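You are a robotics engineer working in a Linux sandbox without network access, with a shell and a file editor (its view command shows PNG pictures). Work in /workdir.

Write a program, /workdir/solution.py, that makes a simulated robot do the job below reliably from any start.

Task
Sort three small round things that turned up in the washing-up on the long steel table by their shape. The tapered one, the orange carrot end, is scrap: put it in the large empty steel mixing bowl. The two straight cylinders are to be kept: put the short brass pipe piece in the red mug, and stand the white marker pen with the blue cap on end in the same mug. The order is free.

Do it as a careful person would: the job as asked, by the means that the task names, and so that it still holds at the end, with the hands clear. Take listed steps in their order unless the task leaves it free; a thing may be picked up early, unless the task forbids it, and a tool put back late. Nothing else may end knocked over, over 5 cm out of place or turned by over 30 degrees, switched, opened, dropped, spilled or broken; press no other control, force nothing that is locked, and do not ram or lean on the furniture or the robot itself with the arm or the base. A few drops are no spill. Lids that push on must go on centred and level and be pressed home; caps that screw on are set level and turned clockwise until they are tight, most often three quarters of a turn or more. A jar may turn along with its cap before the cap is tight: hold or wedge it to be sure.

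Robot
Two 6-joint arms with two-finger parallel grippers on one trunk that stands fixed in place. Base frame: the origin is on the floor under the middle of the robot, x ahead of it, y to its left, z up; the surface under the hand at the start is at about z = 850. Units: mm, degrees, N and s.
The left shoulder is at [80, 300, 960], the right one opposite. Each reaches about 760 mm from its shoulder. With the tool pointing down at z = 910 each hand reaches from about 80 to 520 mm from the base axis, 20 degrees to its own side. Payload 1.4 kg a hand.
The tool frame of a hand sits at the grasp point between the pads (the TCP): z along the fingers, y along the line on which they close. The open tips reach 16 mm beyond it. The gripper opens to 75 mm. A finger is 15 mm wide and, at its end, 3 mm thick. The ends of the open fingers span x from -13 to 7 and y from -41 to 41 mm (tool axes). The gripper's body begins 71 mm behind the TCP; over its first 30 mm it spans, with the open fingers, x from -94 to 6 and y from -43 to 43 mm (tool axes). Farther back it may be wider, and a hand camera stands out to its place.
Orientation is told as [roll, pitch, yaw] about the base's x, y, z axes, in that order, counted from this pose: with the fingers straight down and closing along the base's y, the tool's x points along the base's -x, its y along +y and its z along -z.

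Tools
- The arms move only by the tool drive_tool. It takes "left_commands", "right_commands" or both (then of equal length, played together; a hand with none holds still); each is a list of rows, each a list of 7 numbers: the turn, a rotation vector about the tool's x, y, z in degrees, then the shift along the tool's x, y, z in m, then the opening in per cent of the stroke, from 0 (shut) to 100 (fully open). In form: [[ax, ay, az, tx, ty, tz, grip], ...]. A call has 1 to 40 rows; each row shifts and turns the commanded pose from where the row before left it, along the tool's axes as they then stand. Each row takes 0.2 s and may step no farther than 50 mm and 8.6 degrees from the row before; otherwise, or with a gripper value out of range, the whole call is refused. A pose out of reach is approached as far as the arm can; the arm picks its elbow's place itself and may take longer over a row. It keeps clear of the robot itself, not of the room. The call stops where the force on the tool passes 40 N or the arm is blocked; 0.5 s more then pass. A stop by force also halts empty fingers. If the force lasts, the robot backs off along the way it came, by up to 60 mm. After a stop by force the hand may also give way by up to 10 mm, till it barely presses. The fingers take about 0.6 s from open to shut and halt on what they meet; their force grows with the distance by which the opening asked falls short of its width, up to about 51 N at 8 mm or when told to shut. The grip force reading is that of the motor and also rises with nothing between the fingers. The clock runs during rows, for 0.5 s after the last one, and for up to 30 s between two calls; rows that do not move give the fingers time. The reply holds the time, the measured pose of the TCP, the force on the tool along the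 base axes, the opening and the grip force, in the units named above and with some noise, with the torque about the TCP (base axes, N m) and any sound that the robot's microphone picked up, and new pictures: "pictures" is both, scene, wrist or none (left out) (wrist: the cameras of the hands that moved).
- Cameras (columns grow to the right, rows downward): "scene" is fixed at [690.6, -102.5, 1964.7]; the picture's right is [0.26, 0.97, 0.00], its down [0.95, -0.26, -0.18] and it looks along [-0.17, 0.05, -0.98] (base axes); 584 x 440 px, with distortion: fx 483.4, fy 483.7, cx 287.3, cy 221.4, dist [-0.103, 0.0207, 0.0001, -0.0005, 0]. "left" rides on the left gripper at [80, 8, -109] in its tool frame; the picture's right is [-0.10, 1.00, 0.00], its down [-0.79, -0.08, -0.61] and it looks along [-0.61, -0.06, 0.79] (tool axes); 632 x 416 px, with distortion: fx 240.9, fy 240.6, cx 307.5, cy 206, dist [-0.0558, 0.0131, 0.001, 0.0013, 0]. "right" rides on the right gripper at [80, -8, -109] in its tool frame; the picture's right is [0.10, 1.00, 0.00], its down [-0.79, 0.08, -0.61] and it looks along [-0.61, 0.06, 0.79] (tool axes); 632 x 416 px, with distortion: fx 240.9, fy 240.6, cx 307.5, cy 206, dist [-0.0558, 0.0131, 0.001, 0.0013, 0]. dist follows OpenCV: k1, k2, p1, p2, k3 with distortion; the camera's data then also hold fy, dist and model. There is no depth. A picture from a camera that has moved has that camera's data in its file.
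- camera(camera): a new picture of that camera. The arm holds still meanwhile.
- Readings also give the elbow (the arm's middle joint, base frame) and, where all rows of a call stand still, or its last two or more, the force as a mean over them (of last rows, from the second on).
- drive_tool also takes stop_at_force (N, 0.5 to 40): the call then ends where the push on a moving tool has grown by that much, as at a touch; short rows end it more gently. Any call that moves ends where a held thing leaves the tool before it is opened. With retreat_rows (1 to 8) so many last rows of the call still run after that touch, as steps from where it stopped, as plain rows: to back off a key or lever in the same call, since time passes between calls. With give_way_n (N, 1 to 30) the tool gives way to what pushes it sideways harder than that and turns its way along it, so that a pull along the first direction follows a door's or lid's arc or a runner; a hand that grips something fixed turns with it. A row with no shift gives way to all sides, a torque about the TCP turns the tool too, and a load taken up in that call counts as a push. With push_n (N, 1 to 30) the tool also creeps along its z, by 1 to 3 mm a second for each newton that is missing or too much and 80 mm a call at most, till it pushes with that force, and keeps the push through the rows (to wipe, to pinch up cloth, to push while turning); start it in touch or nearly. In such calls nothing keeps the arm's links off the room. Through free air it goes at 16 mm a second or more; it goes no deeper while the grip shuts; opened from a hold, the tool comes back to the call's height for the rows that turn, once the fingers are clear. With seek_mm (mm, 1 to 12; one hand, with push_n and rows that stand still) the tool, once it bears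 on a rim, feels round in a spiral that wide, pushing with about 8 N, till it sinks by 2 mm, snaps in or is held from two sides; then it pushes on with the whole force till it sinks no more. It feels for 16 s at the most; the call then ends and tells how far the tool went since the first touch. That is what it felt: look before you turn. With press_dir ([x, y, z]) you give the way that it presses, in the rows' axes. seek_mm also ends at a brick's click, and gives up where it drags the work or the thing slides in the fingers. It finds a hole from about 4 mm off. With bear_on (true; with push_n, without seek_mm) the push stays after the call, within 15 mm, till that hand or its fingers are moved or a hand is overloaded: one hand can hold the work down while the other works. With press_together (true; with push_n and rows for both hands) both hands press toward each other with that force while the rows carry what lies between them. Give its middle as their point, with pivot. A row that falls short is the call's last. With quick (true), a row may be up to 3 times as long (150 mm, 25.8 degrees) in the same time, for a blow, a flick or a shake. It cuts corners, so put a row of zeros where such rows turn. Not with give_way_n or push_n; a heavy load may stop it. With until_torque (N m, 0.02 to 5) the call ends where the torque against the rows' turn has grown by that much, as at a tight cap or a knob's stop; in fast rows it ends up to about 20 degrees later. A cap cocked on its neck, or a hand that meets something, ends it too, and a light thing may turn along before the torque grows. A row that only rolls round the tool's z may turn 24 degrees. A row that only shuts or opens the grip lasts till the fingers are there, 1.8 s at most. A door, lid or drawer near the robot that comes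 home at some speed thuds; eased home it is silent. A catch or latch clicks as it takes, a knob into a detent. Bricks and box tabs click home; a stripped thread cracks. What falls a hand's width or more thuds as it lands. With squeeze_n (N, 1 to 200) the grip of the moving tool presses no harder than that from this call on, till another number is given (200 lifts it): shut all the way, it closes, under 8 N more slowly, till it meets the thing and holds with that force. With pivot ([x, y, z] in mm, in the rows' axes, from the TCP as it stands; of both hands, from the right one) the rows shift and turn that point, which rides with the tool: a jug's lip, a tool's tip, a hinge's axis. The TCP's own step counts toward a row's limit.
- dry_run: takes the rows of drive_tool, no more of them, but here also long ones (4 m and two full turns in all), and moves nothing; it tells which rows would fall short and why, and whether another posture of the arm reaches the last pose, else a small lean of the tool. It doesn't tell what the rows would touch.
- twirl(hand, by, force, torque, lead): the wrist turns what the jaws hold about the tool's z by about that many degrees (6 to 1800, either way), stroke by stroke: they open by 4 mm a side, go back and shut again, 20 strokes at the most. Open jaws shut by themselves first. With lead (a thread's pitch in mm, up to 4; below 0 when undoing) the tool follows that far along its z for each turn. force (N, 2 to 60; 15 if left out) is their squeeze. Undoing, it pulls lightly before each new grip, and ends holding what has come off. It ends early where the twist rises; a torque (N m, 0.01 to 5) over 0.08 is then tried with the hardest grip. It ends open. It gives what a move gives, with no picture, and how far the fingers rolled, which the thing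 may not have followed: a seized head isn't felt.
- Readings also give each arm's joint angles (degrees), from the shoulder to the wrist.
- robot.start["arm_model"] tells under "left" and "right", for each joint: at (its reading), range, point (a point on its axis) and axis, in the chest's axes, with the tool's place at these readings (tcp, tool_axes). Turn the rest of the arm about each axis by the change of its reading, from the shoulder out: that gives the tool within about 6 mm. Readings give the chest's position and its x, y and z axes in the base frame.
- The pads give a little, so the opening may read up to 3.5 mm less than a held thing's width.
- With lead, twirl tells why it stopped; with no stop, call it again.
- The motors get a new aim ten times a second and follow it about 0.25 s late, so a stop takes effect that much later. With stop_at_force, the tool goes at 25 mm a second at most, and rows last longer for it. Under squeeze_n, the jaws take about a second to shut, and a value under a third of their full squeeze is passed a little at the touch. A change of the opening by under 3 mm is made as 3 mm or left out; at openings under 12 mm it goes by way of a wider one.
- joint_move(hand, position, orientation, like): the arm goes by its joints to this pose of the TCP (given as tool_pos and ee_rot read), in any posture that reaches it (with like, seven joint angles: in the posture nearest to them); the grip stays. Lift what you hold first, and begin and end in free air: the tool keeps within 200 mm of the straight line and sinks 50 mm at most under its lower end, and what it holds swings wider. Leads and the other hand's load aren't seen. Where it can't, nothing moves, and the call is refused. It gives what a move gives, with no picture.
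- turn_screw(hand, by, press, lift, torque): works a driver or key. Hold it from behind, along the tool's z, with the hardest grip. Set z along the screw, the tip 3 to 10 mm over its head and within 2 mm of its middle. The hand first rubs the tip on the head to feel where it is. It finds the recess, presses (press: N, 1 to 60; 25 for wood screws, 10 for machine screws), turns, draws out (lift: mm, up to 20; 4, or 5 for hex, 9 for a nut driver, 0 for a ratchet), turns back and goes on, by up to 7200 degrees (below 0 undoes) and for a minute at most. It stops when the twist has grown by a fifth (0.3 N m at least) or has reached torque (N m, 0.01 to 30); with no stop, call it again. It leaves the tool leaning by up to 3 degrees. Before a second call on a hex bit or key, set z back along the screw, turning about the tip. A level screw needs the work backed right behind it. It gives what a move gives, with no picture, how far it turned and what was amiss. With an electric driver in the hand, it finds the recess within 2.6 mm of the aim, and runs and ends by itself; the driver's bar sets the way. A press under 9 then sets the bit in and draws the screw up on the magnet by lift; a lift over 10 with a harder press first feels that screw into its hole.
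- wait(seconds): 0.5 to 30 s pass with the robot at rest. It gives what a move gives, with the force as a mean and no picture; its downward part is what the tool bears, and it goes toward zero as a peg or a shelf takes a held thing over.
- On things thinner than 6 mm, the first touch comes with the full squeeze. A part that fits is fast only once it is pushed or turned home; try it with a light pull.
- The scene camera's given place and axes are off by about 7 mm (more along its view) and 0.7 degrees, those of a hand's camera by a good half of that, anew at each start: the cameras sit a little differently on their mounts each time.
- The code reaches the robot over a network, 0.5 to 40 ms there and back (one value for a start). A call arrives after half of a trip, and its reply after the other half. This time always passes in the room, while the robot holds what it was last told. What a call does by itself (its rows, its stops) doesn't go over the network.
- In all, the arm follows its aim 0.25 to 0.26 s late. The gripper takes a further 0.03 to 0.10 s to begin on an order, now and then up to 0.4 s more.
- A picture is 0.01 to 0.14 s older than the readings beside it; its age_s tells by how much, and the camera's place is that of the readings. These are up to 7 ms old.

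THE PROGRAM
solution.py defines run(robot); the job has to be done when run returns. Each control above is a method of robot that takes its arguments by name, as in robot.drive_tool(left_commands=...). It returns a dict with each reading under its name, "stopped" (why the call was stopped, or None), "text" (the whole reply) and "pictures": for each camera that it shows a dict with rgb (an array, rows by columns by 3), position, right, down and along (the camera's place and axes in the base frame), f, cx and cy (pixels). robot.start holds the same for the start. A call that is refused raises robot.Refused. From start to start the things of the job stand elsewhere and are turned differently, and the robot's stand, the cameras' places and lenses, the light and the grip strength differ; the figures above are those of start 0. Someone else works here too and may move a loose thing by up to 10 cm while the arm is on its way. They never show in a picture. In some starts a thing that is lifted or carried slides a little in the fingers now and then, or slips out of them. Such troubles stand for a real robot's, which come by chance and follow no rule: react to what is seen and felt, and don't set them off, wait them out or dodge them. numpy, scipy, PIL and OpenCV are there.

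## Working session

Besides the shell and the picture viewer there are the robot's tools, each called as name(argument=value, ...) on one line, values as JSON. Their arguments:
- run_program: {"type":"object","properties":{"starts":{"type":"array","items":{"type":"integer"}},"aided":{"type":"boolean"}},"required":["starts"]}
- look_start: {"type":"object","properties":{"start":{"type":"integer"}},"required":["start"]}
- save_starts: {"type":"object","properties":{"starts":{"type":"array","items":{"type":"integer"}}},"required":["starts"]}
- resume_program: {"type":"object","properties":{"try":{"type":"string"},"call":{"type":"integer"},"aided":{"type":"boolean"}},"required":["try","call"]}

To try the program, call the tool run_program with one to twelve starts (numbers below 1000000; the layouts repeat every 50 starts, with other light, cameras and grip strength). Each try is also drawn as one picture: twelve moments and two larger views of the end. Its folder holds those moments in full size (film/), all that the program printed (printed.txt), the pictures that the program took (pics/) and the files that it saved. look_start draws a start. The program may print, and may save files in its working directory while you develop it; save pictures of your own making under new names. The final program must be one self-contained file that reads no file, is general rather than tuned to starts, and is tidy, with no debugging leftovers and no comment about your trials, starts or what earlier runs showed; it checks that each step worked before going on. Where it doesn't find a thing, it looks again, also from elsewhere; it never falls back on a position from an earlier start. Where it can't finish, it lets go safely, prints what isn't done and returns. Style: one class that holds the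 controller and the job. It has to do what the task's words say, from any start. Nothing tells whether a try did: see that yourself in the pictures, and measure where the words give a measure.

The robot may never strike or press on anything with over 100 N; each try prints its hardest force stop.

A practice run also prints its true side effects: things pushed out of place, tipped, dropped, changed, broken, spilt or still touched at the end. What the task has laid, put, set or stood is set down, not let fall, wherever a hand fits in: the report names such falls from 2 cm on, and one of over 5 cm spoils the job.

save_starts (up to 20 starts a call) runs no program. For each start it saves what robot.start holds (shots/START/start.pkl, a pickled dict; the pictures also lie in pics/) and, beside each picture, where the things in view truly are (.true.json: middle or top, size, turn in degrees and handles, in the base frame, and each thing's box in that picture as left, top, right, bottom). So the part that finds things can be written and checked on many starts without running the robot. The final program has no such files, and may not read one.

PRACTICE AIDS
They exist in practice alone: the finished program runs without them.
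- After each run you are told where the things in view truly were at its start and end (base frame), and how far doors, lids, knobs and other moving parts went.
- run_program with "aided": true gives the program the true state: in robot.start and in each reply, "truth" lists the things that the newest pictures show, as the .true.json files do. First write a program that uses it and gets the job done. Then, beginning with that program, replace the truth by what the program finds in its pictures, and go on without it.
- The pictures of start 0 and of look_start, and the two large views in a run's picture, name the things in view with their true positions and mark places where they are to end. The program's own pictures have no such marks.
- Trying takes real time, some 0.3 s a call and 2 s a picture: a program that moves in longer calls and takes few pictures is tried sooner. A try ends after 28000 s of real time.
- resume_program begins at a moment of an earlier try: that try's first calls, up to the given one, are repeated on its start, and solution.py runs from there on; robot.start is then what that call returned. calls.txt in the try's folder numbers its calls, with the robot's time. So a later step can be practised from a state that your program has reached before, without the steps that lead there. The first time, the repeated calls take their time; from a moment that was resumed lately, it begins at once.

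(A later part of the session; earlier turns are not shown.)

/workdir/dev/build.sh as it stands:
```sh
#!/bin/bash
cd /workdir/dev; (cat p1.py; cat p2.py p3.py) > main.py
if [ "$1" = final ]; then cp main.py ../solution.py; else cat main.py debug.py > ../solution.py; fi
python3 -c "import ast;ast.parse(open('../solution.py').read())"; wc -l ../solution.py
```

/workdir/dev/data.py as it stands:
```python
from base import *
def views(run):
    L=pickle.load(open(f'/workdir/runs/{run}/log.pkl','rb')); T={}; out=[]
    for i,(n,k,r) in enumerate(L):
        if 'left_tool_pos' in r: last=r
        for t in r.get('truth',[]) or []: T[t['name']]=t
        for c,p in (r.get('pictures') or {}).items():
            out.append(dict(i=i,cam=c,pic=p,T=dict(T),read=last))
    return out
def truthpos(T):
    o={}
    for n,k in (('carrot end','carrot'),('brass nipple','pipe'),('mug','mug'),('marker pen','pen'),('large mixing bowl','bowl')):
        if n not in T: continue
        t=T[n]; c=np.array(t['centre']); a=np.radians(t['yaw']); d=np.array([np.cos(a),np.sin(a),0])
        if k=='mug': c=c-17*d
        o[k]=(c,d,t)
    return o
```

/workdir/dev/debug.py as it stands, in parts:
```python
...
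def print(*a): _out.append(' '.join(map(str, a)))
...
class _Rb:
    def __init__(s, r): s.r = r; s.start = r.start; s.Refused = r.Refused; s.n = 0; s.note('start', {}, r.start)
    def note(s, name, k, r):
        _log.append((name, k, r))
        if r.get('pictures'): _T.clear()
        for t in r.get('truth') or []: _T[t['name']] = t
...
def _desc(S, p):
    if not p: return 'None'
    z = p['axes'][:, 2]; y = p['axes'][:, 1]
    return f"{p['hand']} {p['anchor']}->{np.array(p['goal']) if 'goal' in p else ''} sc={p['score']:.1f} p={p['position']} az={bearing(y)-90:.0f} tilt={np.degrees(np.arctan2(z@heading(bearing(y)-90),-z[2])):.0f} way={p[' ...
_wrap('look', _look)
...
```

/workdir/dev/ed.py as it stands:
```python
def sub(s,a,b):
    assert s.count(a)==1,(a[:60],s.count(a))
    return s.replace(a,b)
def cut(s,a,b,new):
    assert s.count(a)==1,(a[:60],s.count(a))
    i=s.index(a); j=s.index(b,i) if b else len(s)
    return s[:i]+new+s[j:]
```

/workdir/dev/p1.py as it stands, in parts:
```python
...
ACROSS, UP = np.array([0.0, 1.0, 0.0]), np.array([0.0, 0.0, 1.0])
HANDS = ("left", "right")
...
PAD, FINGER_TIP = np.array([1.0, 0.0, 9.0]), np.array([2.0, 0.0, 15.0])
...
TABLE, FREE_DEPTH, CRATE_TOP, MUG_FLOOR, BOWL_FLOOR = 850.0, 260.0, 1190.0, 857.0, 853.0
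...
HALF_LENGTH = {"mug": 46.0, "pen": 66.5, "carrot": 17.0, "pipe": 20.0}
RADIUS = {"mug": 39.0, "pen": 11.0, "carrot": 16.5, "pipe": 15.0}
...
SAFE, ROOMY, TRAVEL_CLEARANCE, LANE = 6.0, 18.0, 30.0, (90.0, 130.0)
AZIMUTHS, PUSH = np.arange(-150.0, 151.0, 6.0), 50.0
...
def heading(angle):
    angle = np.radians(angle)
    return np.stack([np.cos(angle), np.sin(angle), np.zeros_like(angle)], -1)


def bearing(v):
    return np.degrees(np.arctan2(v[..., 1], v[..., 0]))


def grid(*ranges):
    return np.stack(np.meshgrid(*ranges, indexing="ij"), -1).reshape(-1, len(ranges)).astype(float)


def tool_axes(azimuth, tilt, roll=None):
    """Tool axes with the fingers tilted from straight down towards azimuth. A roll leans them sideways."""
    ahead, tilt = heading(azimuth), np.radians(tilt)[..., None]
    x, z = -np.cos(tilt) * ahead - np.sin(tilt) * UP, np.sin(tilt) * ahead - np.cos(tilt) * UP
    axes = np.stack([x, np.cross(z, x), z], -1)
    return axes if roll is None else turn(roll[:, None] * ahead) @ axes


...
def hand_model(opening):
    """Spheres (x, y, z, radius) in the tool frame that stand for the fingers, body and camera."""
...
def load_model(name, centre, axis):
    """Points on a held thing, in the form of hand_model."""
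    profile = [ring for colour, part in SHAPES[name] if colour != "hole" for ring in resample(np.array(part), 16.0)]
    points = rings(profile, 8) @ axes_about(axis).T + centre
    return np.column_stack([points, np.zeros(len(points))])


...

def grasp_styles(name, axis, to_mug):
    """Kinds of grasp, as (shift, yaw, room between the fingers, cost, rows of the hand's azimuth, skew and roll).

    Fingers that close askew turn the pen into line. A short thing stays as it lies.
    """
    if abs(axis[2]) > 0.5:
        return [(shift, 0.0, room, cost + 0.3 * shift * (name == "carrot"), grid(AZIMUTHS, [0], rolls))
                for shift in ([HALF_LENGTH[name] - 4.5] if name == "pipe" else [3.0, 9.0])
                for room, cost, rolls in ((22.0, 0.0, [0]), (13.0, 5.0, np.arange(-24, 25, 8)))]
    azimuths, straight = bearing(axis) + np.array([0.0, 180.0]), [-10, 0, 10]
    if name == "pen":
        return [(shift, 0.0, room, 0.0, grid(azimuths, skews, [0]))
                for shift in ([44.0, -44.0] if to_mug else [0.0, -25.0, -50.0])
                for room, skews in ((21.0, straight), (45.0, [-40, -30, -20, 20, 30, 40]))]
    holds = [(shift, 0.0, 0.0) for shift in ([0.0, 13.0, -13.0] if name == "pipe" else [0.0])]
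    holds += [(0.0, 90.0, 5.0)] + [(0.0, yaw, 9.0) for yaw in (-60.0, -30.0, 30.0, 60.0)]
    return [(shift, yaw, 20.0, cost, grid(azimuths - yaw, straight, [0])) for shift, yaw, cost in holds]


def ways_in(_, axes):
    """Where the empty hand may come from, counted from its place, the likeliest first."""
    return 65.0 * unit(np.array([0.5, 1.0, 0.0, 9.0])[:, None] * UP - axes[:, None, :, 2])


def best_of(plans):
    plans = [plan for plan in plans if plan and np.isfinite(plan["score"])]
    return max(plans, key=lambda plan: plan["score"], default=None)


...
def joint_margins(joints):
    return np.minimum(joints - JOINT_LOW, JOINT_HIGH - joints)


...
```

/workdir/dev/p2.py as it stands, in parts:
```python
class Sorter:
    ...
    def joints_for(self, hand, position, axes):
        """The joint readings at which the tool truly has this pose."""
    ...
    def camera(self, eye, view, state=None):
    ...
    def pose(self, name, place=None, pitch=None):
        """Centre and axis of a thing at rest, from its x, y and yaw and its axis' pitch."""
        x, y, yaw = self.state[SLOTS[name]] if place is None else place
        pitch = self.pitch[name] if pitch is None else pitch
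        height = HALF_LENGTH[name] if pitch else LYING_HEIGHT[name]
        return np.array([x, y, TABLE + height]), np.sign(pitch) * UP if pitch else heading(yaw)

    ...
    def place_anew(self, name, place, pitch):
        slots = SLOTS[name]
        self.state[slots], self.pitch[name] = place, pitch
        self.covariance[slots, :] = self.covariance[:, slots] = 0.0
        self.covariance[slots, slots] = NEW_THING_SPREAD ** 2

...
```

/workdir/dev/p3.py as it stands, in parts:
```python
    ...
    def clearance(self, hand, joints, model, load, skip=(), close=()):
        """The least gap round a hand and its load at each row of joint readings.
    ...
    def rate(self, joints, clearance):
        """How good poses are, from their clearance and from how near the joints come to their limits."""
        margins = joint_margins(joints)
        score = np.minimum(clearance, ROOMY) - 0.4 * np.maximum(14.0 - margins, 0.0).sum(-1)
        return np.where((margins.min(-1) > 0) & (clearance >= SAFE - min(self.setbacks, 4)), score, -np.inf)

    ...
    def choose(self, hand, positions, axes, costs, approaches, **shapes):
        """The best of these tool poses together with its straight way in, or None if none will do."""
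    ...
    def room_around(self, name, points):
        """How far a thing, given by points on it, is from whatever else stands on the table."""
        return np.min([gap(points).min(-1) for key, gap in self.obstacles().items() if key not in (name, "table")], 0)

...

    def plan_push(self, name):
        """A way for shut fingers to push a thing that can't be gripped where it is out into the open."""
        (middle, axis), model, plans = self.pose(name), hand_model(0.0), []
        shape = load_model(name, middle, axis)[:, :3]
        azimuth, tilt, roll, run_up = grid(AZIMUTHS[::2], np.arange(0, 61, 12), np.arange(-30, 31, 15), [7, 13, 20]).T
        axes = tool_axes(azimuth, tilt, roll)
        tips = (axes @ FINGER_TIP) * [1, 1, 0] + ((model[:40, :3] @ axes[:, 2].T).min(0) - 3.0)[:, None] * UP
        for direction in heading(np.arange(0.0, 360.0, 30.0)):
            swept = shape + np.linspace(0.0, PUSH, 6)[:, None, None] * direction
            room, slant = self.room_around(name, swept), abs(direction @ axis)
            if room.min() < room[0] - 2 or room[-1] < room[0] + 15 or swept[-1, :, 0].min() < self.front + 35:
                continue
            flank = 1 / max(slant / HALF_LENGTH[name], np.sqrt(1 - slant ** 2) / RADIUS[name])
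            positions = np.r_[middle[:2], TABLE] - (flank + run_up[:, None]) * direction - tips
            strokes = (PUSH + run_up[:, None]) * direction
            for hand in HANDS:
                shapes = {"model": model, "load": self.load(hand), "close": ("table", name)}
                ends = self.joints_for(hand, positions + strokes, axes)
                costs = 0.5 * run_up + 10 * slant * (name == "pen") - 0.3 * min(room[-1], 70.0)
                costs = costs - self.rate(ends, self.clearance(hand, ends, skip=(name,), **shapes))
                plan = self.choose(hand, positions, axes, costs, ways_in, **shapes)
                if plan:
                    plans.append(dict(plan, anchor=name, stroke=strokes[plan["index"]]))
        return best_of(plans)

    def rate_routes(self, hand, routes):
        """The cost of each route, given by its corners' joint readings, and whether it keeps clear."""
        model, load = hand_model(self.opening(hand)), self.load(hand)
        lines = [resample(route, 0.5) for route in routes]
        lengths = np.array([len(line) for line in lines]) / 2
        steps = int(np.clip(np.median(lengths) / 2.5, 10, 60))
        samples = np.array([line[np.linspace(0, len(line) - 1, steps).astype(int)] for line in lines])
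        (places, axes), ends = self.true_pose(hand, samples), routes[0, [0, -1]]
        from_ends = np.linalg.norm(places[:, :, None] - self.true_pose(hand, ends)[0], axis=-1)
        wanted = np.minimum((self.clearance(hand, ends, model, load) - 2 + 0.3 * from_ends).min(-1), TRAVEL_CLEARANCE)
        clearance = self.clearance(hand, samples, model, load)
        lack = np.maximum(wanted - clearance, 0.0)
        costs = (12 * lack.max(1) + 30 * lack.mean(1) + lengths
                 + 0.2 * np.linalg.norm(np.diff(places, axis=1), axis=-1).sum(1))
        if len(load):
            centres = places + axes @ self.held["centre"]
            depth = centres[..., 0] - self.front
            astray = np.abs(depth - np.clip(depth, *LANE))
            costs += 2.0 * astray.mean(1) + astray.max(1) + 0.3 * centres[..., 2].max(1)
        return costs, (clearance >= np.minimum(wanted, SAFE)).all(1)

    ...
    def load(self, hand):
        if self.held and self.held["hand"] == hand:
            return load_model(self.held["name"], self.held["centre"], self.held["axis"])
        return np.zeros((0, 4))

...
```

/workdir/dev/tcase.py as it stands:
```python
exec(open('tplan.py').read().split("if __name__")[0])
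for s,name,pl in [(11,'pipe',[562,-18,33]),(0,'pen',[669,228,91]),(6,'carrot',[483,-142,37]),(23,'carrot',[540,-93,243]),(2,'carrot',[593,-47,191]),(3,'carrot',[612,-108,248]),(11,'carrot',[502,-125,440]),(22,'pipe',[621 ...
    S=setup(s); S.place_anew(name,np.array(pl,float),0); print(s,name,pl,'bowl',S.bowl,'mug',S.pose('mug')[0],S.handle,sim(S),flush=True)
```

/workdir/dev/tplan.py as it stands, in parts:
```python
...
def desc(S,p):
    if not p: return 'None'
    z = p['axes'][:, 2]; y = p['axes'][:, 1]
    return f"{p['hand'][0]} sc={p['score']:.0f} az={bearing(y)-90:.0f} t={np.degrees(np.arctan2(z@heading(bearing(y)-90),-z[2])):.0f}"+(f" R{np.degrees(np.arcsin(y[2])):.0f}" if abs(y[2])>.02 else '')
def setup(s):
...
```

```bash
cd /workdir/dev; cat /tmp/plan.txt | cut -c1-330; cat > /tmp/t.py <<'E'
exec(open('tplan.py').read().split("if __name__")[0])
np.set_printoptions(precision=1)
for s,name,pl in [(0,'pen',[669,228,91]),(2,'carrot',[593,-47,191]),(3,'carrot',[612,-108,248])]:
    S=setup(s); S.place_anew(name,np.array(pl,float),0); print(s,name,'front',S.front)
    self=S
    (middle, axis), model, plans = self.pose(name), hand_model(0.0), []
    shape = load_model(name, middle, axis)[:, :3]
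    azimuth, tilt, roll, run_up = grid(AZIMUTHS[::2], np.arange(0, 61, 12), np.arange(-30, 31, 15), [7, 13, 20]).T
    axes = tool_axes(azimuth, tilt, roll)
    tips = (axes @ FINGER_TIP) * [1, 1, 0] + ((model[:40, :3] @ axes[:, 2].T).min(0) - 3.0)[:, None] * UP
    for direction in heading(np.arange(0.0, 360.0, 30.0)):
        swept = shape + np.linspace(0.0, PUSH, 6)[:, None, None] * direction
        room, slant = self.room_around(name, swept), abs(direction @ axis)
        if room.min() < room[0] - 2 or room[-1] < room[0] + 15 or swept[-1, :, 0].min() < self.front + 35: print(round(bearing(direction)),'skip',room); continue
        flank = 1 / max(slant / HALF_LENGTH[name], np.sqrt(1 - slant ** 2) / RADIUS[name])
        positions = np.r_[middle[:2], TABLE] - (flank + run_up[:, None]) * direction - tips
        strokes = (PUSH + run_up[:, None]) * direction
        for hand in HANDS:
            shapes = {"model": model, "load": self.load(hand), "close": ("table", name)}
            j=self.joints_for(hand, positions, axes); ends = self.joints_for(hand, positions + strokes, axes)
            ok=(joint_margins(j).min(1)>0)&(joint_margins(ends).min(1)>0)
            if not ok.any(): print(round(bearing(direction)),hand,'unreach'); continue
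            c0=self.clearance(hand,j[ok],**shapes); c1=self.clearance(hand,ends[ok],skip=(name,),**shapes); i=np.argmax(np.minimum(c0,c1))
            print(round(bearing(direction)),hand,ok.sum(),c0[i],c1[i],azimuth[ok][i],tilt[ok][i],roll[ok][i],run_up[ok][i])
E
python3 /tmp/t.py
```

```text
0  | pipe l sc=5 az=-78 t=54 y0.0 / sc=-10 az=-30 t=56 fall=36 2s | carrot r sc=23 az=-222 t=-30 y-0.0 / sc=11 az=-240 t=-30 2s | W[ 471. -223. 1110.] az=50 m=24 | pen l sc=17 az=-246 t=-18 y0.0 / sc=16 az=-42 t=68 0s
1  | pipe l sc=15 az=-60 t=30 y0.0 / sc=-2 az=-24 t=32 fall=20 2s | carrot r sc=14 az=6 t=48 R-8 y0.0 / sc=16 az=18 t=48 1s | pen>[510. 375. -90.] l sc=46 az=-30 t=24 y0.0 / sc=14 az=84 t=22 6s | W[ 444.  -85. 1110.] az=60 m=30 | pen l sc=23 az=-96 t=-12 y0.0 / sc=16 az=6 t=76 1s
2  | pipe l sc=11 az=-78 t=42 y0.0 / sc=-5 az=-24 t=40 fall=24 2s | carrot r sc=14 az=0 t=48 R-8 y0.0 / sc=16 az=18 t=48 1s | pen>[540. 225. -90.] l sc=44 az=-26 t=36 y0.0 / sc=13 az=-84 t=34 16s | W[ 482. -172. 1110.] az=60 m=19 | pen l sc=25 az=-264 t=-12 y0.0 / sc=18 az=6 t=76 1s
3  | pipe l sc=1 az=-78 t=54 y0.0 / sc=-14 az=-24 t=64 fall=43 2s | carrot r sc=18 az=-12 t=49 R-16 y0.0 / sc=16 az=18 t=48 1s | W[ 516. -195. 1110.] az=50 m=23 | pen l sc=16 az=-133 t=-12 y0.0 / sc=18 az=-36 t=76 1s
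4  | pipe l sc=14 az=-78 t=42 y0.0 / sc=-2 az=-24 t=40 fall=24 2s | carrot r sc=33 az=30 t=30 y0.0 / sc=17 az=-6 t=24 2s | W[ 474. -140. 1110.] az=60 m=23 | pen l sc=19 az=-262 t=-12 y0.0 / sc=18 az=6 t=76 0s
5  | pipe l sc=5 az=-6 t=54 y0.0 / sc=-10 az=-12 t=56 fall=36 1s | carrot r sc=31 az=-6 t=42 y0.0 / sc=15 az=18 t=42 2s | pen>[540. 350. -90.] l sc=43 az=-9 t=48 y0.0 / sc=13 az=84 t=46 14s | W[ 517. -189. 1110.] az=60 m=23 | pen l sc=23 az=-106 t=-12 y0.0 / sc=18 az=-36 t=76 1s
6  | pipe r sc=8 az=-6 t=48 y0.0 / sc=-8 az=24 t=48 fall=30 2s | carrot r sc=34 az=-6 t=24 y0.0 / sc=18 az=-12 t=24 2s | W[ 460. -249. 1110.] az=50 m=21 | pen l sc=24 az=-57 t=12 y0.0 / sc=16 az=-36 t=88 1s
7  | pipe r sc=7 az=6 t=54 y0.0 / sc=-9 az=24 t=48 fall=29 1s | carrot r sc=34 az=-6 t=24 y0.0 / sc=18 az=-12 t=24 2s | pen>[490. -50. -90.] l sc=44 az=-18 t=30 y0.0 / sc=16 az=-84 t=28 5s | W[ 494.  196. 1110.] az=-60 m=14 | pen r sc=19 az=76 t=18 y0.0 / sc=14 az=6 t=88 1s
8  | pipe l sc=8 az=-78 t=48 y0.0 / sc=-8 az=-24 t=48 fall=30 2s | carrot r sc=33 az=24 t=30 y0.0 / sc=17 az=-6 t=24 2s | W[ 488. -195. 1110.] az=60 m=15 | pen l sc=25 az=-120 t=-12 y0.0 / sc=18 az=6 t=76 1s
10  | pipe r sc=5 az=-24 t=48 y0.0 / sc=-11 az=24 t=48 fall=30 2s | carrot r sc=23 az=-222 t=-30 y-0.0 / sc=11 az=-240 t=-30 2s | pen>[490. -50. -90.] l sc=39 az=-4 t=30 y0.0 / sc=16 az=-84 t=28 6s | W[ 492. -238. 1110.] az=60 m=17 | pen l sc=18 az=76 t=-24 y0.0 / sc=18 az=-36 t=64 0s
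11  | pipe l sc=8 az=-78 t=48 y0.0 / sc=-8 az=-24 t=48 fall=30 2s | carrot r sc=22 az=18 t=25 R-16 y0.0 / sc=17 az=-12 t=24 2s | W[ 484. -201. 1110.] az=60 m=15 | pen l sc=18 az=-113 t=-12 y0.0 / sc=18 az=6 t=76 1s
12  | pipe l sc=8 az=-60 t=48 y0.0 / sc=-8 az=-24 t=48 fall=30 1s | carrot r sc=31 az=36 t=36 y0.0 / sc=16 az=24 t=24 2s | W[ 494. -171. 1110.] az=60 m=18 | pen l sc=25 az=-255 t=-12 y0.0 / sc=18 az=6 t=76 1s
13  | pipe l sc=8 az=-60 t=48 y0.0 / sc=-8 az=-24 t=48 fall=30 2s | carrot r sc=34 az=30 t=24 y0.0 / sc=17 az=-6 t=24 2s | W[ 498. -158. 1110.] az=60 m=18 | pen l sc=18 az=-249 t=-12 y0.0 / sc=18 az=6 t=76 0s
14  | pipe l sc=4 az=-60 t=54 y0.0 / sc=-11 az=-18 t=56 fall=36 2s | carrot r sc=21 az=-216 t=-30 y-0.0 / sc=12 az=-12 t=42 2s | W[ 520. -114. 1110.] az=50 m=27 | pen l sc=18 az=-245 t=-18 y0.0 / sc=17 az=-18 t=68 0s
15  | pipe l sc=8 az=-78 t=48 y0.0 / sc=-8 az=-24 t=48 fall=30 2s | carrot r sc=34 az=0 t=24 y0.0 / sc=18 az=-6 t=24 2s | pen>[510. 350. -90.] l sc=40 az=-58 t=48 y0.0 / sc=14 az=84 t=46 4s | W[ 498. -182. 1110.] az=60 m=16 | pen l sc=25 az=-96 t=-12 y0.0 / sc=18 az=6 t=76 1s
16  | pipe l sc=1 az=-78 t=54 y0.0 / sc=-14 az=-24 t=64 fall=43 2s | carrot r sc=31 az=-6 t=42 y0.0 / sc=15 az=-6 t=42 2s | W[ 506. -212. 1110.] az=50 m=22 | pen l sc=20 az=-40 t=18 y0.0 / sc=14 az=-24 t=88 1s
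17  | pipe l sc=14 az=-60 t=42 y0.0 / sc=-3 az=-24 t=40 fall=24 1s | carrot r sc=27 az=-36 t=48 y0.0 / sc=16 az=18 t=48 2s | W[ 473. -173. 1110.] az=60 m=20 | pen l sc=25 az=-72 t=6 y0.0 / sc=17 az=6 t=88 1s
18  | pipe l sc=8 az=-78 t=48 y0.0 / sc=-8 az=-24 t=48 fall=30 2s | carrot r sc=34 az=30 t=24 y0.0 / sc=18 az=-6 t=24 2s | pen>[510. 350. -90.] l sc=48 az=-24 t=24 y0.0 / sc=14 az=84 t=22 6s | W[ 501. -169. 1110.] az=60 m=17 | pen l sc=25 az=-96 t=-12 y0.0 / sc=18 az=6 t=76 1s
19  | pipe l sc=5 az=-90 t=12 R16 y0.0 / sc=-3 az=-18 t=24 fall=17 2s | carrot r sc=19 az=-12 t=49 R-16 y0.0 / sc=16 az=18 t=48 1s | W[ 418.  -94. 1110.] az=60 m=31 | pen l sc=12 az=-251 t=-12 y0.0 / sc=12 az=12 t=76 0s
20  | pipe r sc=8 az=-6 t=48 y0.0 / sc=-8 az=24 t=48 fall=30 2s | carrot r sc=34 az=-6 t=24 y0.0 / sc=18 az=-12 t=24 2s | W[ 490. -251. 1110.] az=60 m=14 | pen l sc=14 az=-145 t=-24 y0.0 / sc=18 az=-30 t=64 0s
21  | pipe r sc=7 az=-6 t=48 y0.0 / sc=-9 az=24 t=48 fall=30 2s | carrot r sc=34 az=6 t=24 y0.0 / sc=18 az=-12 t=24 2s | W[ 470. -255. 1110.] az=50 m=19 | pen l sc=14 az=-256 t=-30 y0.0 / sc=12 az=-48 t=68 0s
22  | pipe l sc=3 az=-60 t=54 y0.0 / sc=-12 az=-24 t=56 fall=36 1s | carrot r sc=31 az=30 t=42 y0.0 / sc=15 az=18 t=42 2s | W[ 544. -188. 1110.] az=60 m=19 | pen l sc=16 az=-243 t=-24 y0.0 / sc=14 az=-6 t=68 0s
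23  | pipe l sc=8 az=-60 t=48 y0.0 / sc=-8 az=-24 t=48 fall=30 2s | carrot r sc=22 az=18 t=25 R-16 y0.0 / sc=17 az=-12 t=24 2s | W[ 477. -233. 1110.] az=60 m=19 | pen l sc=10 az=-248 t=-24 y0.0 / sc=18 az=-48 t=64 0s
24  | pipe l sc=8 az=-84 t=48 y0.0 / sc=-8 az=-24 t=48 fall=30 2s | carrot r sc=34 az=-6 t=24 y0.0 / sc=18 az=-6 t=24 2s | W[ 478. -211. 1110.] az=60 m=14 | pen l sc=19 az=-122 t=-24 y0.0 / sc=18 az=-54 t=64 0s
25  | pipe r sc=6 az=6 t=54 y0.0 / sc=-9 az=24 t=48 fall=29 1s | carrot r sc=34 az=-6 t=24 y0.0 / sc=18 az=-12 t=24 3s | W[ 465. -252. 1110.] az=50 m=20 | pen l sc=16 az=-129 t=-18 y0.0 / sc=15 az=-30 t=68 0s
26  | pipe l sc=1 az=-78 t=54 y0.0 / sc=-14 az=-42 t=64 fall=43 2s | carrot r sc=29 az=30 t=48 y0.0 / sc=16 az=18 t=48 1s | pen>[540. 250. -90.] l sc=43 az=1 t=48 y0.0 / sc=13 az=-84 t=46 14s | W[ 522. -157. 1110.] az=50 m=25 | pen l sc=23 az=-254 t=-12 y0.0 / sc=18 az=-42 t=76 1s
27  | pipe l sc=8 az=-78 t=48 y0.0 / sc=-8 az=-24 t=48 fall=30 2s | carrot r sc=34 az=30 t=24 y0.0 / sc=18 az=-6 t=24 3s | pen>[510. 350. -90.] l sc=48 az=-7 t=24 y0.0 / sc=14 az=84 t=22 5s | W[ 483. -229. 1110.] az=60 m=19 | pen l sc=25 az=-96 t=-12 y0.0 / sc=18 az=6 t=76 1s
28  | pipe r sc=7 az=36 t=48 y0.0 / sc=-9 az=18 t=48 fall=30 1s | carrot r sc=33 az=48 t=30 y0.0 / sc=17 az=-6 t=24 2s | W[ 452. -221. 1110.] az=50 m=24 | pen l sc=18 az=-112 t=-30 y0.0 / sc=13 az=-54 t=64 0s
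29  | pipe l sc=8 az=-12 t=48 y0.0 / sc=-8 az=-24 t=48 fall=30 1s | carrot r sc=28 az=-36 t=48 y0.0 / sc=16 az=18 t=48 2s | W[ 487. -222. 1110.] az=60 m=20 | pen l sc=23 az=-56 t=18 y0.0 / sc=14 az=-54 t=88 1sTraceback (most recent call last):
  File "/tmp/t.py", line 1, in <module>
    exec(open('tplan.py').read().split("if __name__")[0])
    ~~~~^^^^^^^^^^^^^^^^^^^^^^^^^^^^^^^^^^^^^^^^^^^^^^^^^
  File "<string>", line 3, in <module>
ModuleNotFoundError: No module named 'data'
```

```bash
cd /workdir/dev; PYTHONPATH=.:$PYTHONPATH python3 /tmp/t.py
```

```text
0 pen front 450.0
0 skip [ 22.4  12.4   2.4  -7.6 -17.6 -27.6]
30 skip [ 22.4  13.7   5.   -3.6 -12.3 -20.9]
60 skip [22.4 17.4 12.4  7.4  2.4 -2.6]
90 skip [22.4 22.4 22.4 22.4 22.4 22.4]
120 left 393 -0.5838508152747544 9.0 90.0 0.0 -30.0 20.0
120 right unreach
150 left 382 3.033936635416328 9.000000000000341 90.0 0.0 -30.0 13.0
150 right unreach
180 left 385 5.900248180163771 9.0 90.0 0.0 -30.0 13.0
180 right unreach
-150 left 395 3.615449849012883 9.000000000000341 90.0 0.0 -30.0 13.0
-150 right unreach
-120 left 421 0.907072147125378 9.0 90.0 0.0 -30.0 20.0
-120 right unreach
-90 skip [22.4 22.4 22.4 22.4 22.4 22.4]
-60 skip [22.4 17.4 12.4  7.4  2.4 -2.6]
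-30 skip [ 22.4  13.7   5.   -3.6 -12.3 -20.9]
2 carrot front 500.0
0 skip [55.9 55.2 55.6 56.3 57.6 59.9]
30 skip [55.9 50.3 45.4 41.  37.  34.1]
60 skip [55.9 46.8 37.9 29.3 21.2 12.7]
90 skip [55.9 46.  36.1 26.2 16.4  6.7]
120 skip [55.9 48.1 40.9 34.3 28.6 24. ]
150 skip [55.9 52.5 50.1 48.8 48.6 49.7]
180 skip [55.9 57.6 60.4 64.  68.5 73.8]
-150 skip [55.9 62.2 61.1 57.8 54.9 52.4]
-120 skip [55.9 61.1 53.9 46.7 39.6 32.7]
-90 skip [55.9 59.4 50.5 41.6 32.7 23.8]
-60 skip [55.9 60.3 52.3 44.3 36.2 28.3]
-30 skip [55.9 60.2 58.4 53.6 49.1 45. ]
3 carrot front 500.0
0 skip [51.  51.5 52.5 53.9 55.5 57.3]
30 skip [51.  55.9 61.1 63.7 55.7 47.9]
60 skip [51.  59.  67.  58.4 48.4 38.4]
90 skip [51.  60.  68.9 62.8 54.9 47.5]
120 left 64 -17.246186278384126 5.275796371864885 6.0 48.0 -30.0 7.0
120 right 575 0.07100117520421279 9.0 30.0 24.0 -30.0 13.0
150 left 70 -20.748412263472346 -20.74841226347246 18.0 60.0 -30.0 13.0
150 right 524 -6.343954068043345 9.0 6.0 36.0 -15.0 20.0
180 skip [51.  51.  51.4 52.2 53.5 55.2]
-150 skip [51.  46.5 42.3 38.5 35.  32.1]
-120 skip [51.  43.2 35.5 27.9 20.5 13.2]
-90 skip [51.  42.1 33.2 24.2 15.3  6.3]
-60 skip [51.  43.5 36.1 28.9 21.9 15. ]
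-30 skip [51.  47.  43.3 40.1 37.  34.2]
```

```bash
cd /workdir/dev; cat > /tmp/e.py <<'E'
from ed import *
s=open('p1.py').read()
s=cut(s,'def grasp_styles(','def ways_in(','''def grasp_styles(name, axis, to_mug):
    """Kinds of grasp, as (shift, yaw, room between the fingers, cost, rows of the hand's azimuth, skew and roll).

    Fingers that close askew turn the pen into line. A short thing stays as it lies.
    """
    azimuths, skews = bearing(axis) + np.array([0.0, 180.0]), [-10, 0, 10]
    if name == "pen":
        return [(shift, 0.0, room, 0.0, grid(azimuths, angles, [0]))
                for shift in ([44.0, -44.0] if to_mug else [0.0, -25.0, -50.0])
                for room, angles in ((21.0, skews), (45.0, [-40, -30, -20, 20, 30, 40]))]
    if abs(axis[2]) > 0.5:
        azimuths, skews = AZIMUTHS, [0]
        holds = [(HALF_LENGTH[name] - 4.5, 0.0, 0.0)] if name == "pipe" else [(3.0, 0.0, 0.0), (9.0, 0.0, 2.0)]
    else:
        holds = [(shift, 0.0, 0.0) for shift in ([0.0, 13.0, -13.0] if name == "pipe" else [0.0])]
        holds += [(0.0, 90.0, 5.0)] + [(0.0, yaw, 9.0) for yaw in (-60.0, -30.0, 30.0, 60.0)]
    return [(shift, yaw, room, cost + tightness, grid(azimuths - yaw, skews, rolls)) for shift, yaw, cost in holds
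            for room, tightness, rolls in ((22.0, 0.0, [0]), (13.0, 5.0, np.arange(-24, 25, 8)))]


''')
open('p1.py','w').write(s)
s=open('p3.py').read()
s=cut(s,'    def plan_push(','    def rate_routes(','''    def plan_push(self, name):
        """A way for shut fingers to push a thing that can't be gripped where it is out into the open."""
        (middle, axis), model, plans = self.pose(name), hand_model(0.0), []
        shape = load_model(name, middle, axis)[:, :3]
        azimuth, tilt, roll, run_up = grid(AZIMUTHS[::2], range(-24, 61, 12), range(-36, 37, 12), range(7, 24, 4)).T
        axes = tool_axes(azimuth, tilt, roll)
        tips = (axes @ FINGER_TIP) * [1, 1, 0] + ((model[:40, :3] @ axes[:, 2].T).min(0) - 3.0)[:, None] * UP
        for direction in heading(np.arange(0.0, 360.0, 30.0)):
            swept = shape + np.linspace(0.0, PUSH, 6)[:, None, None] * direction
            room, slant = self.room_around(name, swept), abs(direction @ axis)
            if room.min() < room[0] - 2 or room[-1] < room[0] + 15 or swept[-1, :, 0].min() < self.front + 35:
                continue
            flank = 1 / max(slant / HALF_LENGTH[name], np.sqrt(1 - slant ** 2) / RADIUS[name])
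            positions = np.r_[middle[:2], TABLE] - (flank + run_up[:, None]) * direction - tips
            strokes = (PUSH + run_up[:, None]) * direction
            for hand in HANDS:
                shapes = {"model": model, "load": self.load(hand), "close": ("table", name)}
                ends = self.joints_for(hand, positions + strokes, axes)
                at_end = self.rate(ends, ROOMY)
                ends = ends[np.isfinite(at_end)]
                at_end[np.isfinite(at_end)] = self.rate(ends, self.clearance(hand, ends, skip=(name,), **shapes))
                costs = 0.5 * run_up + 10 * slant * (name == "pen") - 0.3 * min(room[-1], 70.0) - at_end
                plan = self.choose(hand, positions, axes, costs, ways_in, **shapes)
                if plan:
                    plans.append(dict(plan, anchor=name, stroke=strokes[plan["index"]]))
        return best_of(plans)

''')
open('p3.py','w').write(s)
E
PYTHONPATH=.:$PYTHONPATH python3 /tmp/e.py; ./build.sh; (timeout 570 python3 tmc.py fall 5 60 > /tmp/mc.txt 2>&1 &) ; timeout 550 python3 tcase.py | cut -c1-400; cat ../runs/017_start0/calls.txt | sed -n 236,252p
```

```text
1655 ../solution.py
11 pipe [562, -18, 33] bowl [ 558. -275.] mug [619.  33. 896.] 62.0  | carrot r sc=22 az=36 t=19 R-16 y0.0 / sc=17 az=0 t=24 3s | pipe>[510. 425. -90.] l sc=17 az=3 t=48 y0.5 / sc=16 az=60 t=46 fall=-12 15s | pipe l sc=-1 az=-90 t=-18 y0.0 / sc=-15 az=-24 t=48 fall=32 5s | W[ 484. -201. 1110.] az=60 m=15 | pen l sc=16 az=-113 t=-12 y0.0 / sc=16 az=6 t=76 1s
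0 pen [669, 228, 91] bowl [ 558. -275.] mug [644. -16. 896.] -164.0  | pipe l sc=5 az=-78 t=54 y0.0 / sc=-10 az=-30 t=56 fall=36 2s | carrot r sc=24 az=-222 t=-30 y-0.0 / sc=11 az=-240 t=-30 2s FAIL ['pen']
6 carrot [483, -142, 37] bowl [ 558. -325.] mug [634. -42. 896.] -82.0  | pipe r sc=8 az=-6 t=48 y0.0 / sc=-8 az=24 t=48 fall=30 2s | carrot r sc=27 az=-233 t=-24 y1.0 / sc=18 az=-18 t=24 1s | W[ 460. -249. 1110.] az=50 m=21 | pen l sc=24 az=-57 t=12 y0.0 / sc=16 az=-36 t=88 1s
23 carrot [540, -93, 243] bowl [ 558. -275.] mug [612.   1. 896.] 65.0  | pipe l sc=8 az=-60 t=48 y0.0 / sc=-8 az=-24 t=48 fall=30 2s | carrot r sc=13 az=-227 t=-36 y-0.9 / sc=14 az=0 t=24 1s | W[ 477. -233. 1110.] az=60 m=19 | pen l sc=10 az=-248 t=-24 y0.0 / sc=18 az=-48 t=64 0s
2 carrot [593, -47, 191] bowl [ 608. -275.] mug [617.  62. 896.] -17.0  | pipe l sc=11 az=-78 t=42 y0.0 / sc=-5 az=-24 t=40 fall=24 2s | carrot r sc=14 az=1 t=42 R-8 y0.0 / sc=15 az=-6 t=42 1s | pen>[540. 225. -90.] l sc=44 az=-26 t=36 y0.0 / sc=13 az=-84 t=34 16s | W[ 482. -172. 1110.] az=60 m=19 | pen l sc=25 az=-264 t=-12 y0.0 / sc=18 az=6 t=76 1s
3 carrot [612, -108, 248] bowl [ 608. -325.] mug [690.  11. 896.] 168.0  | pipe l sc=1 az=-78 t=54 y0.0 / sc=-14 az=-24 t=64 fall=43 2s | carrot r sc=-7 az=-222 t=-24 R-8 y-0.9 / sc=6 az=-24 t=30 1s | W[ 516. -195. 1110.] az=50 m=23 | pen l sc=16 az=-133 t=-12 y0.0 / sc=18 az=-36 t=76 0s
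11 carrot [502, -125, 440] bowl [ 558. -275.] mug [619.  33. 896.] 62.0  | pipe l sc=8 az=-78 t=48 y0.0 / sc=-8 az=-24 t=48 fall=30 2s | carrot r sc=7 az=-230 t=-30 y-0.9 / sc=14 az=0 t=24 1s | W[ 484. -201. 1110.] az=60 m=15 | pen l sc=18 az=-113 t=-12 y0.0 / sc=18 az=6 t=76 1s
22 pipe [621, 116, 238] bowl [ 608. -225.] mug [679.  46. 896.] 179.0  | carrot r sc=31 az=30 t=42 y0.0 / sc=15 az=18 t=42 3s | pipe>[560. 150. -68.] l sc=18 az=-32 t=48 y1.0 / sc=18 az=24 t=42 fall=-12 12s | pipe l sc=-7 az=-256 t=-30 y0.0 / sc=-15 az=-24 t=56 fall=38 4s | W[ 544. -188. 1110.] az=60 m=19 | pen l sc=16 az=-243 t=-24 y0.0 / sc=14 az=-6 t=68 0s
15 pen [672, 235, -88] bowl [ 558. -275.] mug [633.  52. 896.] 108.0  | pipe l sc=8 az=-78 t=48 y0.0 / sc=-8 az=-24 t=48 fall=30 2s | carrot r sc=35 az=0 t=24 y0.0 / sc=18 az=-6 t=24 3s FAIL ['pen']
236 514.1 s drive_tool
237 515.4 s drive_tool
238 515.5 s camera
239 523.9 s drive_tool
240 525.2 s drive_tool
241 534.1 s drive_tool
242 535.6 s drive_tool
243 536.4 s joint_move
244 545.3 s drive_tool
245 546.5 s drive_tool
246 547.2 s joint_move
247 547.3 s camera
248 575.8 s camera
249 605.3 s camera
250 633.0 s camera
251 660.3 s camera
252 689.3 s camera
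```

```bash
cd /workdir/dev; cat > /tmp/t.py <<'E'
exec(open('tplan.py').read().split("if __name__")[0])
np.set_printoptions(precision=1)
L=[e for e in pickle.load(open('../runs/017_start0/log.pkl','rb')) if e[0]!='look']; print(L[247][0],list(L[247][2])[:30])
for s,name,pl in [(0,'pen',[669,228,91]),(0,'pen',[660,228,91]),(0,'pen',[680,228,91]),(0,'pen',[690,228,91]),(5,'pen',[719,228,91])]:
    S=setup(s); S.place_anew(name,np.array(pl,float),0); print(s,name,'front',S.front,pl)
    for sb in (0,1,2,4):
        S.setbacks=sb; t0=time.time(); p=S.plan_push(name); print('  ',sb,desc(S,p),p and (p['stroke'],p['position'],p['way']),round(time.time()-t0))
E
PYTHONPATH=.:$PYTHONPATH python3 /tmp/t.py; cat /tmp/mc.txt | cut -c1-170
```

```text
camera ['stopped', 'text', 'taken', 'truth', 'pictures']
0 pen front 450.0 [669, 228, 91]
   0 None None 1
   1 None None 0
   2 None None 1
   4 l sc=35 az=78 t=15 R-36 (array([-65.,   0.,   0.]), array([686.1, 228.7, 867.9]), array([-27.6,  -3.8,  58.7])) 1
0 pen front 450.0 [660, 228, 91]
   0 l sc=29 az=78 t=15 R-36 (array([-69.,   0.,   0.]), array([681.1, 228.7, 867.9]), array([-27.6,  -3.8,  58.7])) 1
   1 l sc=31 az=90 t=-15 R-36 (array([-69.,   0.,   0.]), array([681.6, 233.1, 867.1]), array([-26.2,   9.5,  58.7])) 1
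   2 l sc=32 az=78 t=15 R-36 (array([-69.,   0.,   0.]), array([681.1, 228.7, 867.9]), array([-27.6,  -3.8,  58.7])) 1
   4 l sc=35 az=78 t=0 R-36 (array([-65.,   0.,   0.]), array([677.8, 231.8, 867.7]), array([-26. ,   5.5,  59.3])) 1
0 pen front 450.0 [680, 228, 91]
   0 None None 0
   1 None None 0
   2 None None 0
   4 None None 0
0 pen front 450.0 [690, 228, 91]
   0 None None 0
   1 None None 0
   2 None None 0
   4 None None 0
5 pen front 500.0 [719, 228, 91]
   0 None None 0
   1 None None 0
   2 None None 0
   4 None None 0
0 20 pen [515.  80. -62.] front=450 room=48 mug=[625. -17.] sb=0 relays=0 5s 
1 29 pipe [580. 154. -83.] front=450 room=18 mug=[622.  12.] sb=0 relays=0 6s 
2 0 pipe [563.  10. 178.] front=450 room=15 mug=[644. -16.] sb=0 relays=1 20s 
3 24 pen [569. 264. 132.] front=450 room=83 mug=[613.  23.] sb=0 relays=0 5s 
4 20 pipe [478.  -6. 455.] front=450 room=23 mug=[625. -17.] sb=0 relays=0 9s 
5 8 pipe [575.   0. 128.] front=450 room=10 mug=[623.  39.] sb=0 relays=1 25s 
6 10 pipe [501.  31. 460.] front=450 room=42 mug=[627.  -4.] sb=0 relays=1 15s 
7 4 pipe [499.  94. 179.] front=450 room=25 mug=[609.  94.] sb=0 relays=0 7s 
8 4 pen [543. 226. 416.] front=450 room=45 mug=[609.  94.] sb=0 relays=0 5s 
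9 16 carrot [532.  20. 147.] front=500 room=48 mug=[680.  -5.] sb=0 relays=0 4s 
10 10 pen [604. 174. 128.] front=450 room=49 mug=[627.  -4.] sb=0 relays=0 4s 
11 29 pen [575. 238. 324.] front=450 room=45 mug=[622.  12.] sb=0 relays=0 3s 
12 20 pipe [469.  47. 372.] front=450 room=37 mug=[625. -17.] sb=0 relays=0 10s 
13 19 pipe [500.  20.  63.] front=450 room=10 mug=[553. 140.] sb=0 relays=1 25s 
14 10 pen [587. 191. 283.] front=450 room=61 mug=[627.  -4.] sb=0 relays=0 5s 
15 25 pipe [550.  42. 443.] front=450 room=49 mug=[639. -45.] sb=0 relays=0 6s 
16 20 pen [624.  35. -21.] front=450 room=1 mug=[625. -17.] sb=0 relays=1 9s 
17 13 carrot [520.  19. 192.] front=451 room=50 mug=[633.  76.] sb=0 relays=0 4s 
```

```bash
cd /workdir/dev; cat > /tmp/e.py <<'E'
from ed import *
s=open('p3.py').read()
s=sub(s,'''"close": ("table", name)}''','''"close": ("table", "surroundings", name)}''')
open('p3.py','w').write(s)
s=open('debug.py').read()
s=sub(s,"s.start = r.start;","s.start = r.start if 'scene' in (r.start.get('pictures') or {}) else dict(r.start, **{k: v for k, v in r.camera(camera='scene').items() if k in ('pictures', 'truth')});")
s=sub(s,"s.note('start', {}, r.start)","s.note('start', {}, s.start)")
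s=sub(s,"op={p.get('opening')}","op={p.get('opening')} yaw={p['hold'][1][1] if 'hold' in p else 0:.1f} stroke={p.get('stroke')}")
open('debug.py','w').write(s)
E
PYTHONPATH=.:$PYTHONPATH python3 /tmp/e.py; ./build.sh; PYTHONPATH=.:$PYTHONPATH python3 /tmp/t.py;  sed -n 60,66p ../runs/018_start61/calls.txt
```

```text
1655 ../solution.py
camera ['stopped', 'text', 'taken', 'truth', 'pictures']
0 pen front 450.0 [669, 228, 91]
   0 l sc=29 az=90 t=-0 R-36 (array([-65.,   0.,   0.]), array([686.2, 230. , 867.7]), array([-26.6,   0. ,  59.3])) 1
   1 l sc=30 az=90 t=-0 R-36 (array([-65.,   0.,   0.]), array([686.2, 230. , 867.7]), array([-26.6,   0. ,  59.3])) 0
   2 l sc=30 az=90 t=-0 R-36 (array([-65.,   0.,   0.]), array([686.2, 230. , 867.7]), array([-26.6,   0. ,  59.3])) 1
   4 l sc=35 az=78 t=15 R-36 (array([-65.,   0.,   0.]), array([686.1, 228.7, 867.9]), array([-27.6,  -3.8,  58.7])) 1
0 pen front 450.0 [660, 228, 91]
   0 l sc=29 az=90 t=-0 R-36 (array([-69.,   0.,   0.]), array([681.2, 230. , 867.7]), array([-26.6,   0. ,  59.3])) 1
   1 l sc=31 az=90 t=-15 R-36 (array([-69.,   0.,   0.]), array([681.6, 233.1, 867.1]), array([-26.2,   9.5,  58.7])) 1
   2 l sc=32 az=78 t=15 R-36 (array([-69.,   0.,   0.]), array([681.1, 228.7, 867.9]), array([-27.6,  -3.8,  58.7])) 1
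   4 l sc=36 az=90 t=-15 R-36 (array([-73.,   0.,   0.]), array([685.6, 233.1, 867.1]), array([-26.2,   9.5,  58.7])) 1
0 pen front 450.0 [680, 228, 91]
   0 None None 1
   1 None None 0
   2 None None 1
   4 None None 1
0 pen front 450.0 [690, 228, 91]
   0 None None 0
   1 None None 0
   2 None None 0
   4 None None 1
5 pen front 500.0 [719, 228, 91]
   0 None None 0
   1 None None 0
   2 None None 0
   4 None None 0
60 135.0 s drive_tool
61 143.9 s drive_tool
62 146.1 s drive_tool
63 146.8 s joint_move
64 146.8 s camera
65 150.5 s drive_tool
66 159.6 s drive_tool
```

resume_program(try="017_start0", call=246, aided=true)

```text
start 0: the program ran to its end; ended at 986 s after 151 calls; force stops 0; side effects: none; picture: runs/019_start0/film.png
truly, at the start (base frame, mm): carrot end middle [496.0, -54.0, 867.0], turned 44.0 degrees; large mixing bowl middle [558.0, -275.0, 908.0], turned -90.0 degrees; brass nipple middle [524.0, 16.0, 870.0], turned -145.0 degrees; mug middle [628.0, -21.0, 896.0], turned -164.0 degrees; marker pen middle [593.0, 231.0, 859.0], turned -76.0 degrees; stemmed glass middle [715.0, -455.0, 918.0], turned -90.0 degrees; brass stand middle [762.0, -195.0, 970.0], turned -82.0 degrees; long tongs middle [494.0, -627.0, 863.0], turned -77.0 degrees; teaspoon middle [815.0, -341.0, 971.0], turned -86.0 degrees; serving spoon middle [687.0, -549.0, 1004.0], turned 99.0 degrees; table spoon middle [820.0, -305.0, 1000.0], turned -110.0 degrees; table fork middle [820.0, -316.0, 986.0], turned -96.0 degrees; serving spoon middle [650.0, -572.0, 993.0], turned 136.0 degrees; table fork middle [811.0, -352.0, 1004.0], turned -68.0 degrees; griddle turner middle [573.0, -645.0, 996.0], turned -75.0 degrees; table spoon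 middle [827.0, -348.0, 959.0], turned -65.0 degrees
truly, at the end (base frame, mm): carrot end middle [554.0, -280.0, 871.0], turned 27.0 degrees; large mixing bowl middle [558.0, -275.0, 908.0], turned -90.0 degrees; brass nipple middle [659.0, -22.0, 877.0], turned -102.0 degrees; mug middle [629.0, -20.0, 896.0], turned -164.0 degrees; marker pen middle [631.0, 1.0, 924.0], turned 96.0 degrees; griddle turner middle [573.0, -645.0, 996.0], turned -75.0 degrees; sanitiser spray middle [550.0, 620.0, 985.0], turned 0.0 degrees; serving spoon middle [634.0, -607.0, 1000.0], turned 119.0 degrees; serving spoon middle [650.0, -572.0, 993.0], turned 136.0 degrees; serving spoon middle [658.0, -634.0, 997.0], turned 92.0 degrees; serving spoon middle [687.0, -549.0, 1004.0], turned 99.0 degrees; long tongs middle [494.0, -627.0, 863.0], turned -77.0 degrees; serving spoon middle [699.0, -575.0, 983.0], turned 75.0 degrees; serving spoon middle [685.0, -657.0, 1000.0], turned -66.0 degrees; serving spoon middle [722.0, -644.0, 996.0], turned -10.0 degrees; tall steel pot middle [691.0, -599.0, 950.0], turned -90.0 degrees
truly, parts that move: sanitiser spray trigger turns from 0 (shut) to 20 (open) degrees: -0 at the start, -0 to -0 on the way, -0 at the end
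['Setback: no way found to take what is left', 'Setback: no way found to take what is left', 'Setback: no way found to take what is left']
```

resume_program(try="018_start61", call=63, aided=true)

```text
start 61: the program ran to its end; ended at 558 s after 192 calls; force stops 0; side effects: none; picture: runs/020_start61/film.png
truly, at the start (base frame, mm): carrot end middle [523.0, -41.0, 867.0], turned 174.0 degrees; large mixing bowl middle [558.0, -275.0, 908.0], turned -90.0 degrees; brass nipple middle [512.0, 21.0, 870.0], turned 122.0 degrees; mug middle [627.0, 48.0, 896.0], turned 62.0 degrees; marker pen middle [559.0, 296.0, 859.0], turned 37.0 degrees; stemmed glass middle [715.0, -455.0, 918.0], turned -90.0 degrees; brass stand middle [762.0, -195.0, 970.0], turned -82.0 degrees; long tongs middle [494.0, -627.0, 863.0], turned -77.0 degrees; teaspoon middle [815.0, -341.0, 971.0], turned -86.0 degrees; table spoon middle [820.0, -305.0, 1000.0], turned -110.0 degrees; serving spoon middle [687.0, -549.0, 1004.0], turned 99.0 degrees; table fork middle [820.0, -316.0, 986.0], turned -96.0 degrees; tongs arm middle [543.0, -640.0, 860.0], turned to -0.0 degrees (shut 0.0, open 14.0); serving spoon middle [650.0, -572.0, 993.0], turned 136.0 degrees; table fork middle [811.0, -352.0, 1004.0], turned -68.0 degrees; griddle turner middle [573.0, -645.0, 996.0], turned -75.0 degrees
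truly, at the end (base frame, mm): carrot end middle [533.0, -333.0, 870.0], turned 142.0 degrees; large mixing bowl middle [558.0, -275.0, 908.0], turned -90.0 degrees; brass nipple middle [627.0, 30.0, 877.0], turned -168.0 degrees; mug middle [628.0, 47.0, 896.0], turned 61.0 degrees; marker pen middle [597.0, 34.0, 938.0], turned -21.0 degrees; griddle turner middle [573.0, -645.0, 996.0], turned -75.0 degrees; serving spoon middle [634.0, -607.0, 1000.0], turned 119.0 degrees; serving spoon middle [650.0, -572.0, 993.0], turned 136.0 degrees; serving spoon middle [658.0, -634.0, 997.0], turned 92.0 degrees; serving spoon middle [687.0, -549.0, 1004.0], turned 99.0 degrees; long tongs middle [494.0, -627.0, 863.0], turned -77.0 degrees; tongs arm middle [543.0, -640.0, 860.0], turned to -0.0 degrees (shut 0.0, open 14.0); serving spoon middle [699.0, -575.0, 983.0], turned 75.0 degrees; serving spoon middle [685.0, -657.0, 1000.0], turned -66.0 degrees; serving spoon middle [722.0, -644.0, 996.0], turned -10.0 degrees; tall steel pot middle [691.0, -599.0, 950.0], turned -90.0 degrees
truly, parts that move: tongs arm turns from 0 (shut) to 14 (open) degrees: -0 at the start, -0 to -0 on the way, -0 at the end; sanitiser spray trigger turns from 0 (shut) to 20 (open) degrees: -0 at the start, -0 to -0 on the way, -0 at the end
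['Setback: a move of the right arm ended early (stopped in row 3 (right hand): the held thing left the tool; the commanded pose is now the measured one)']
```

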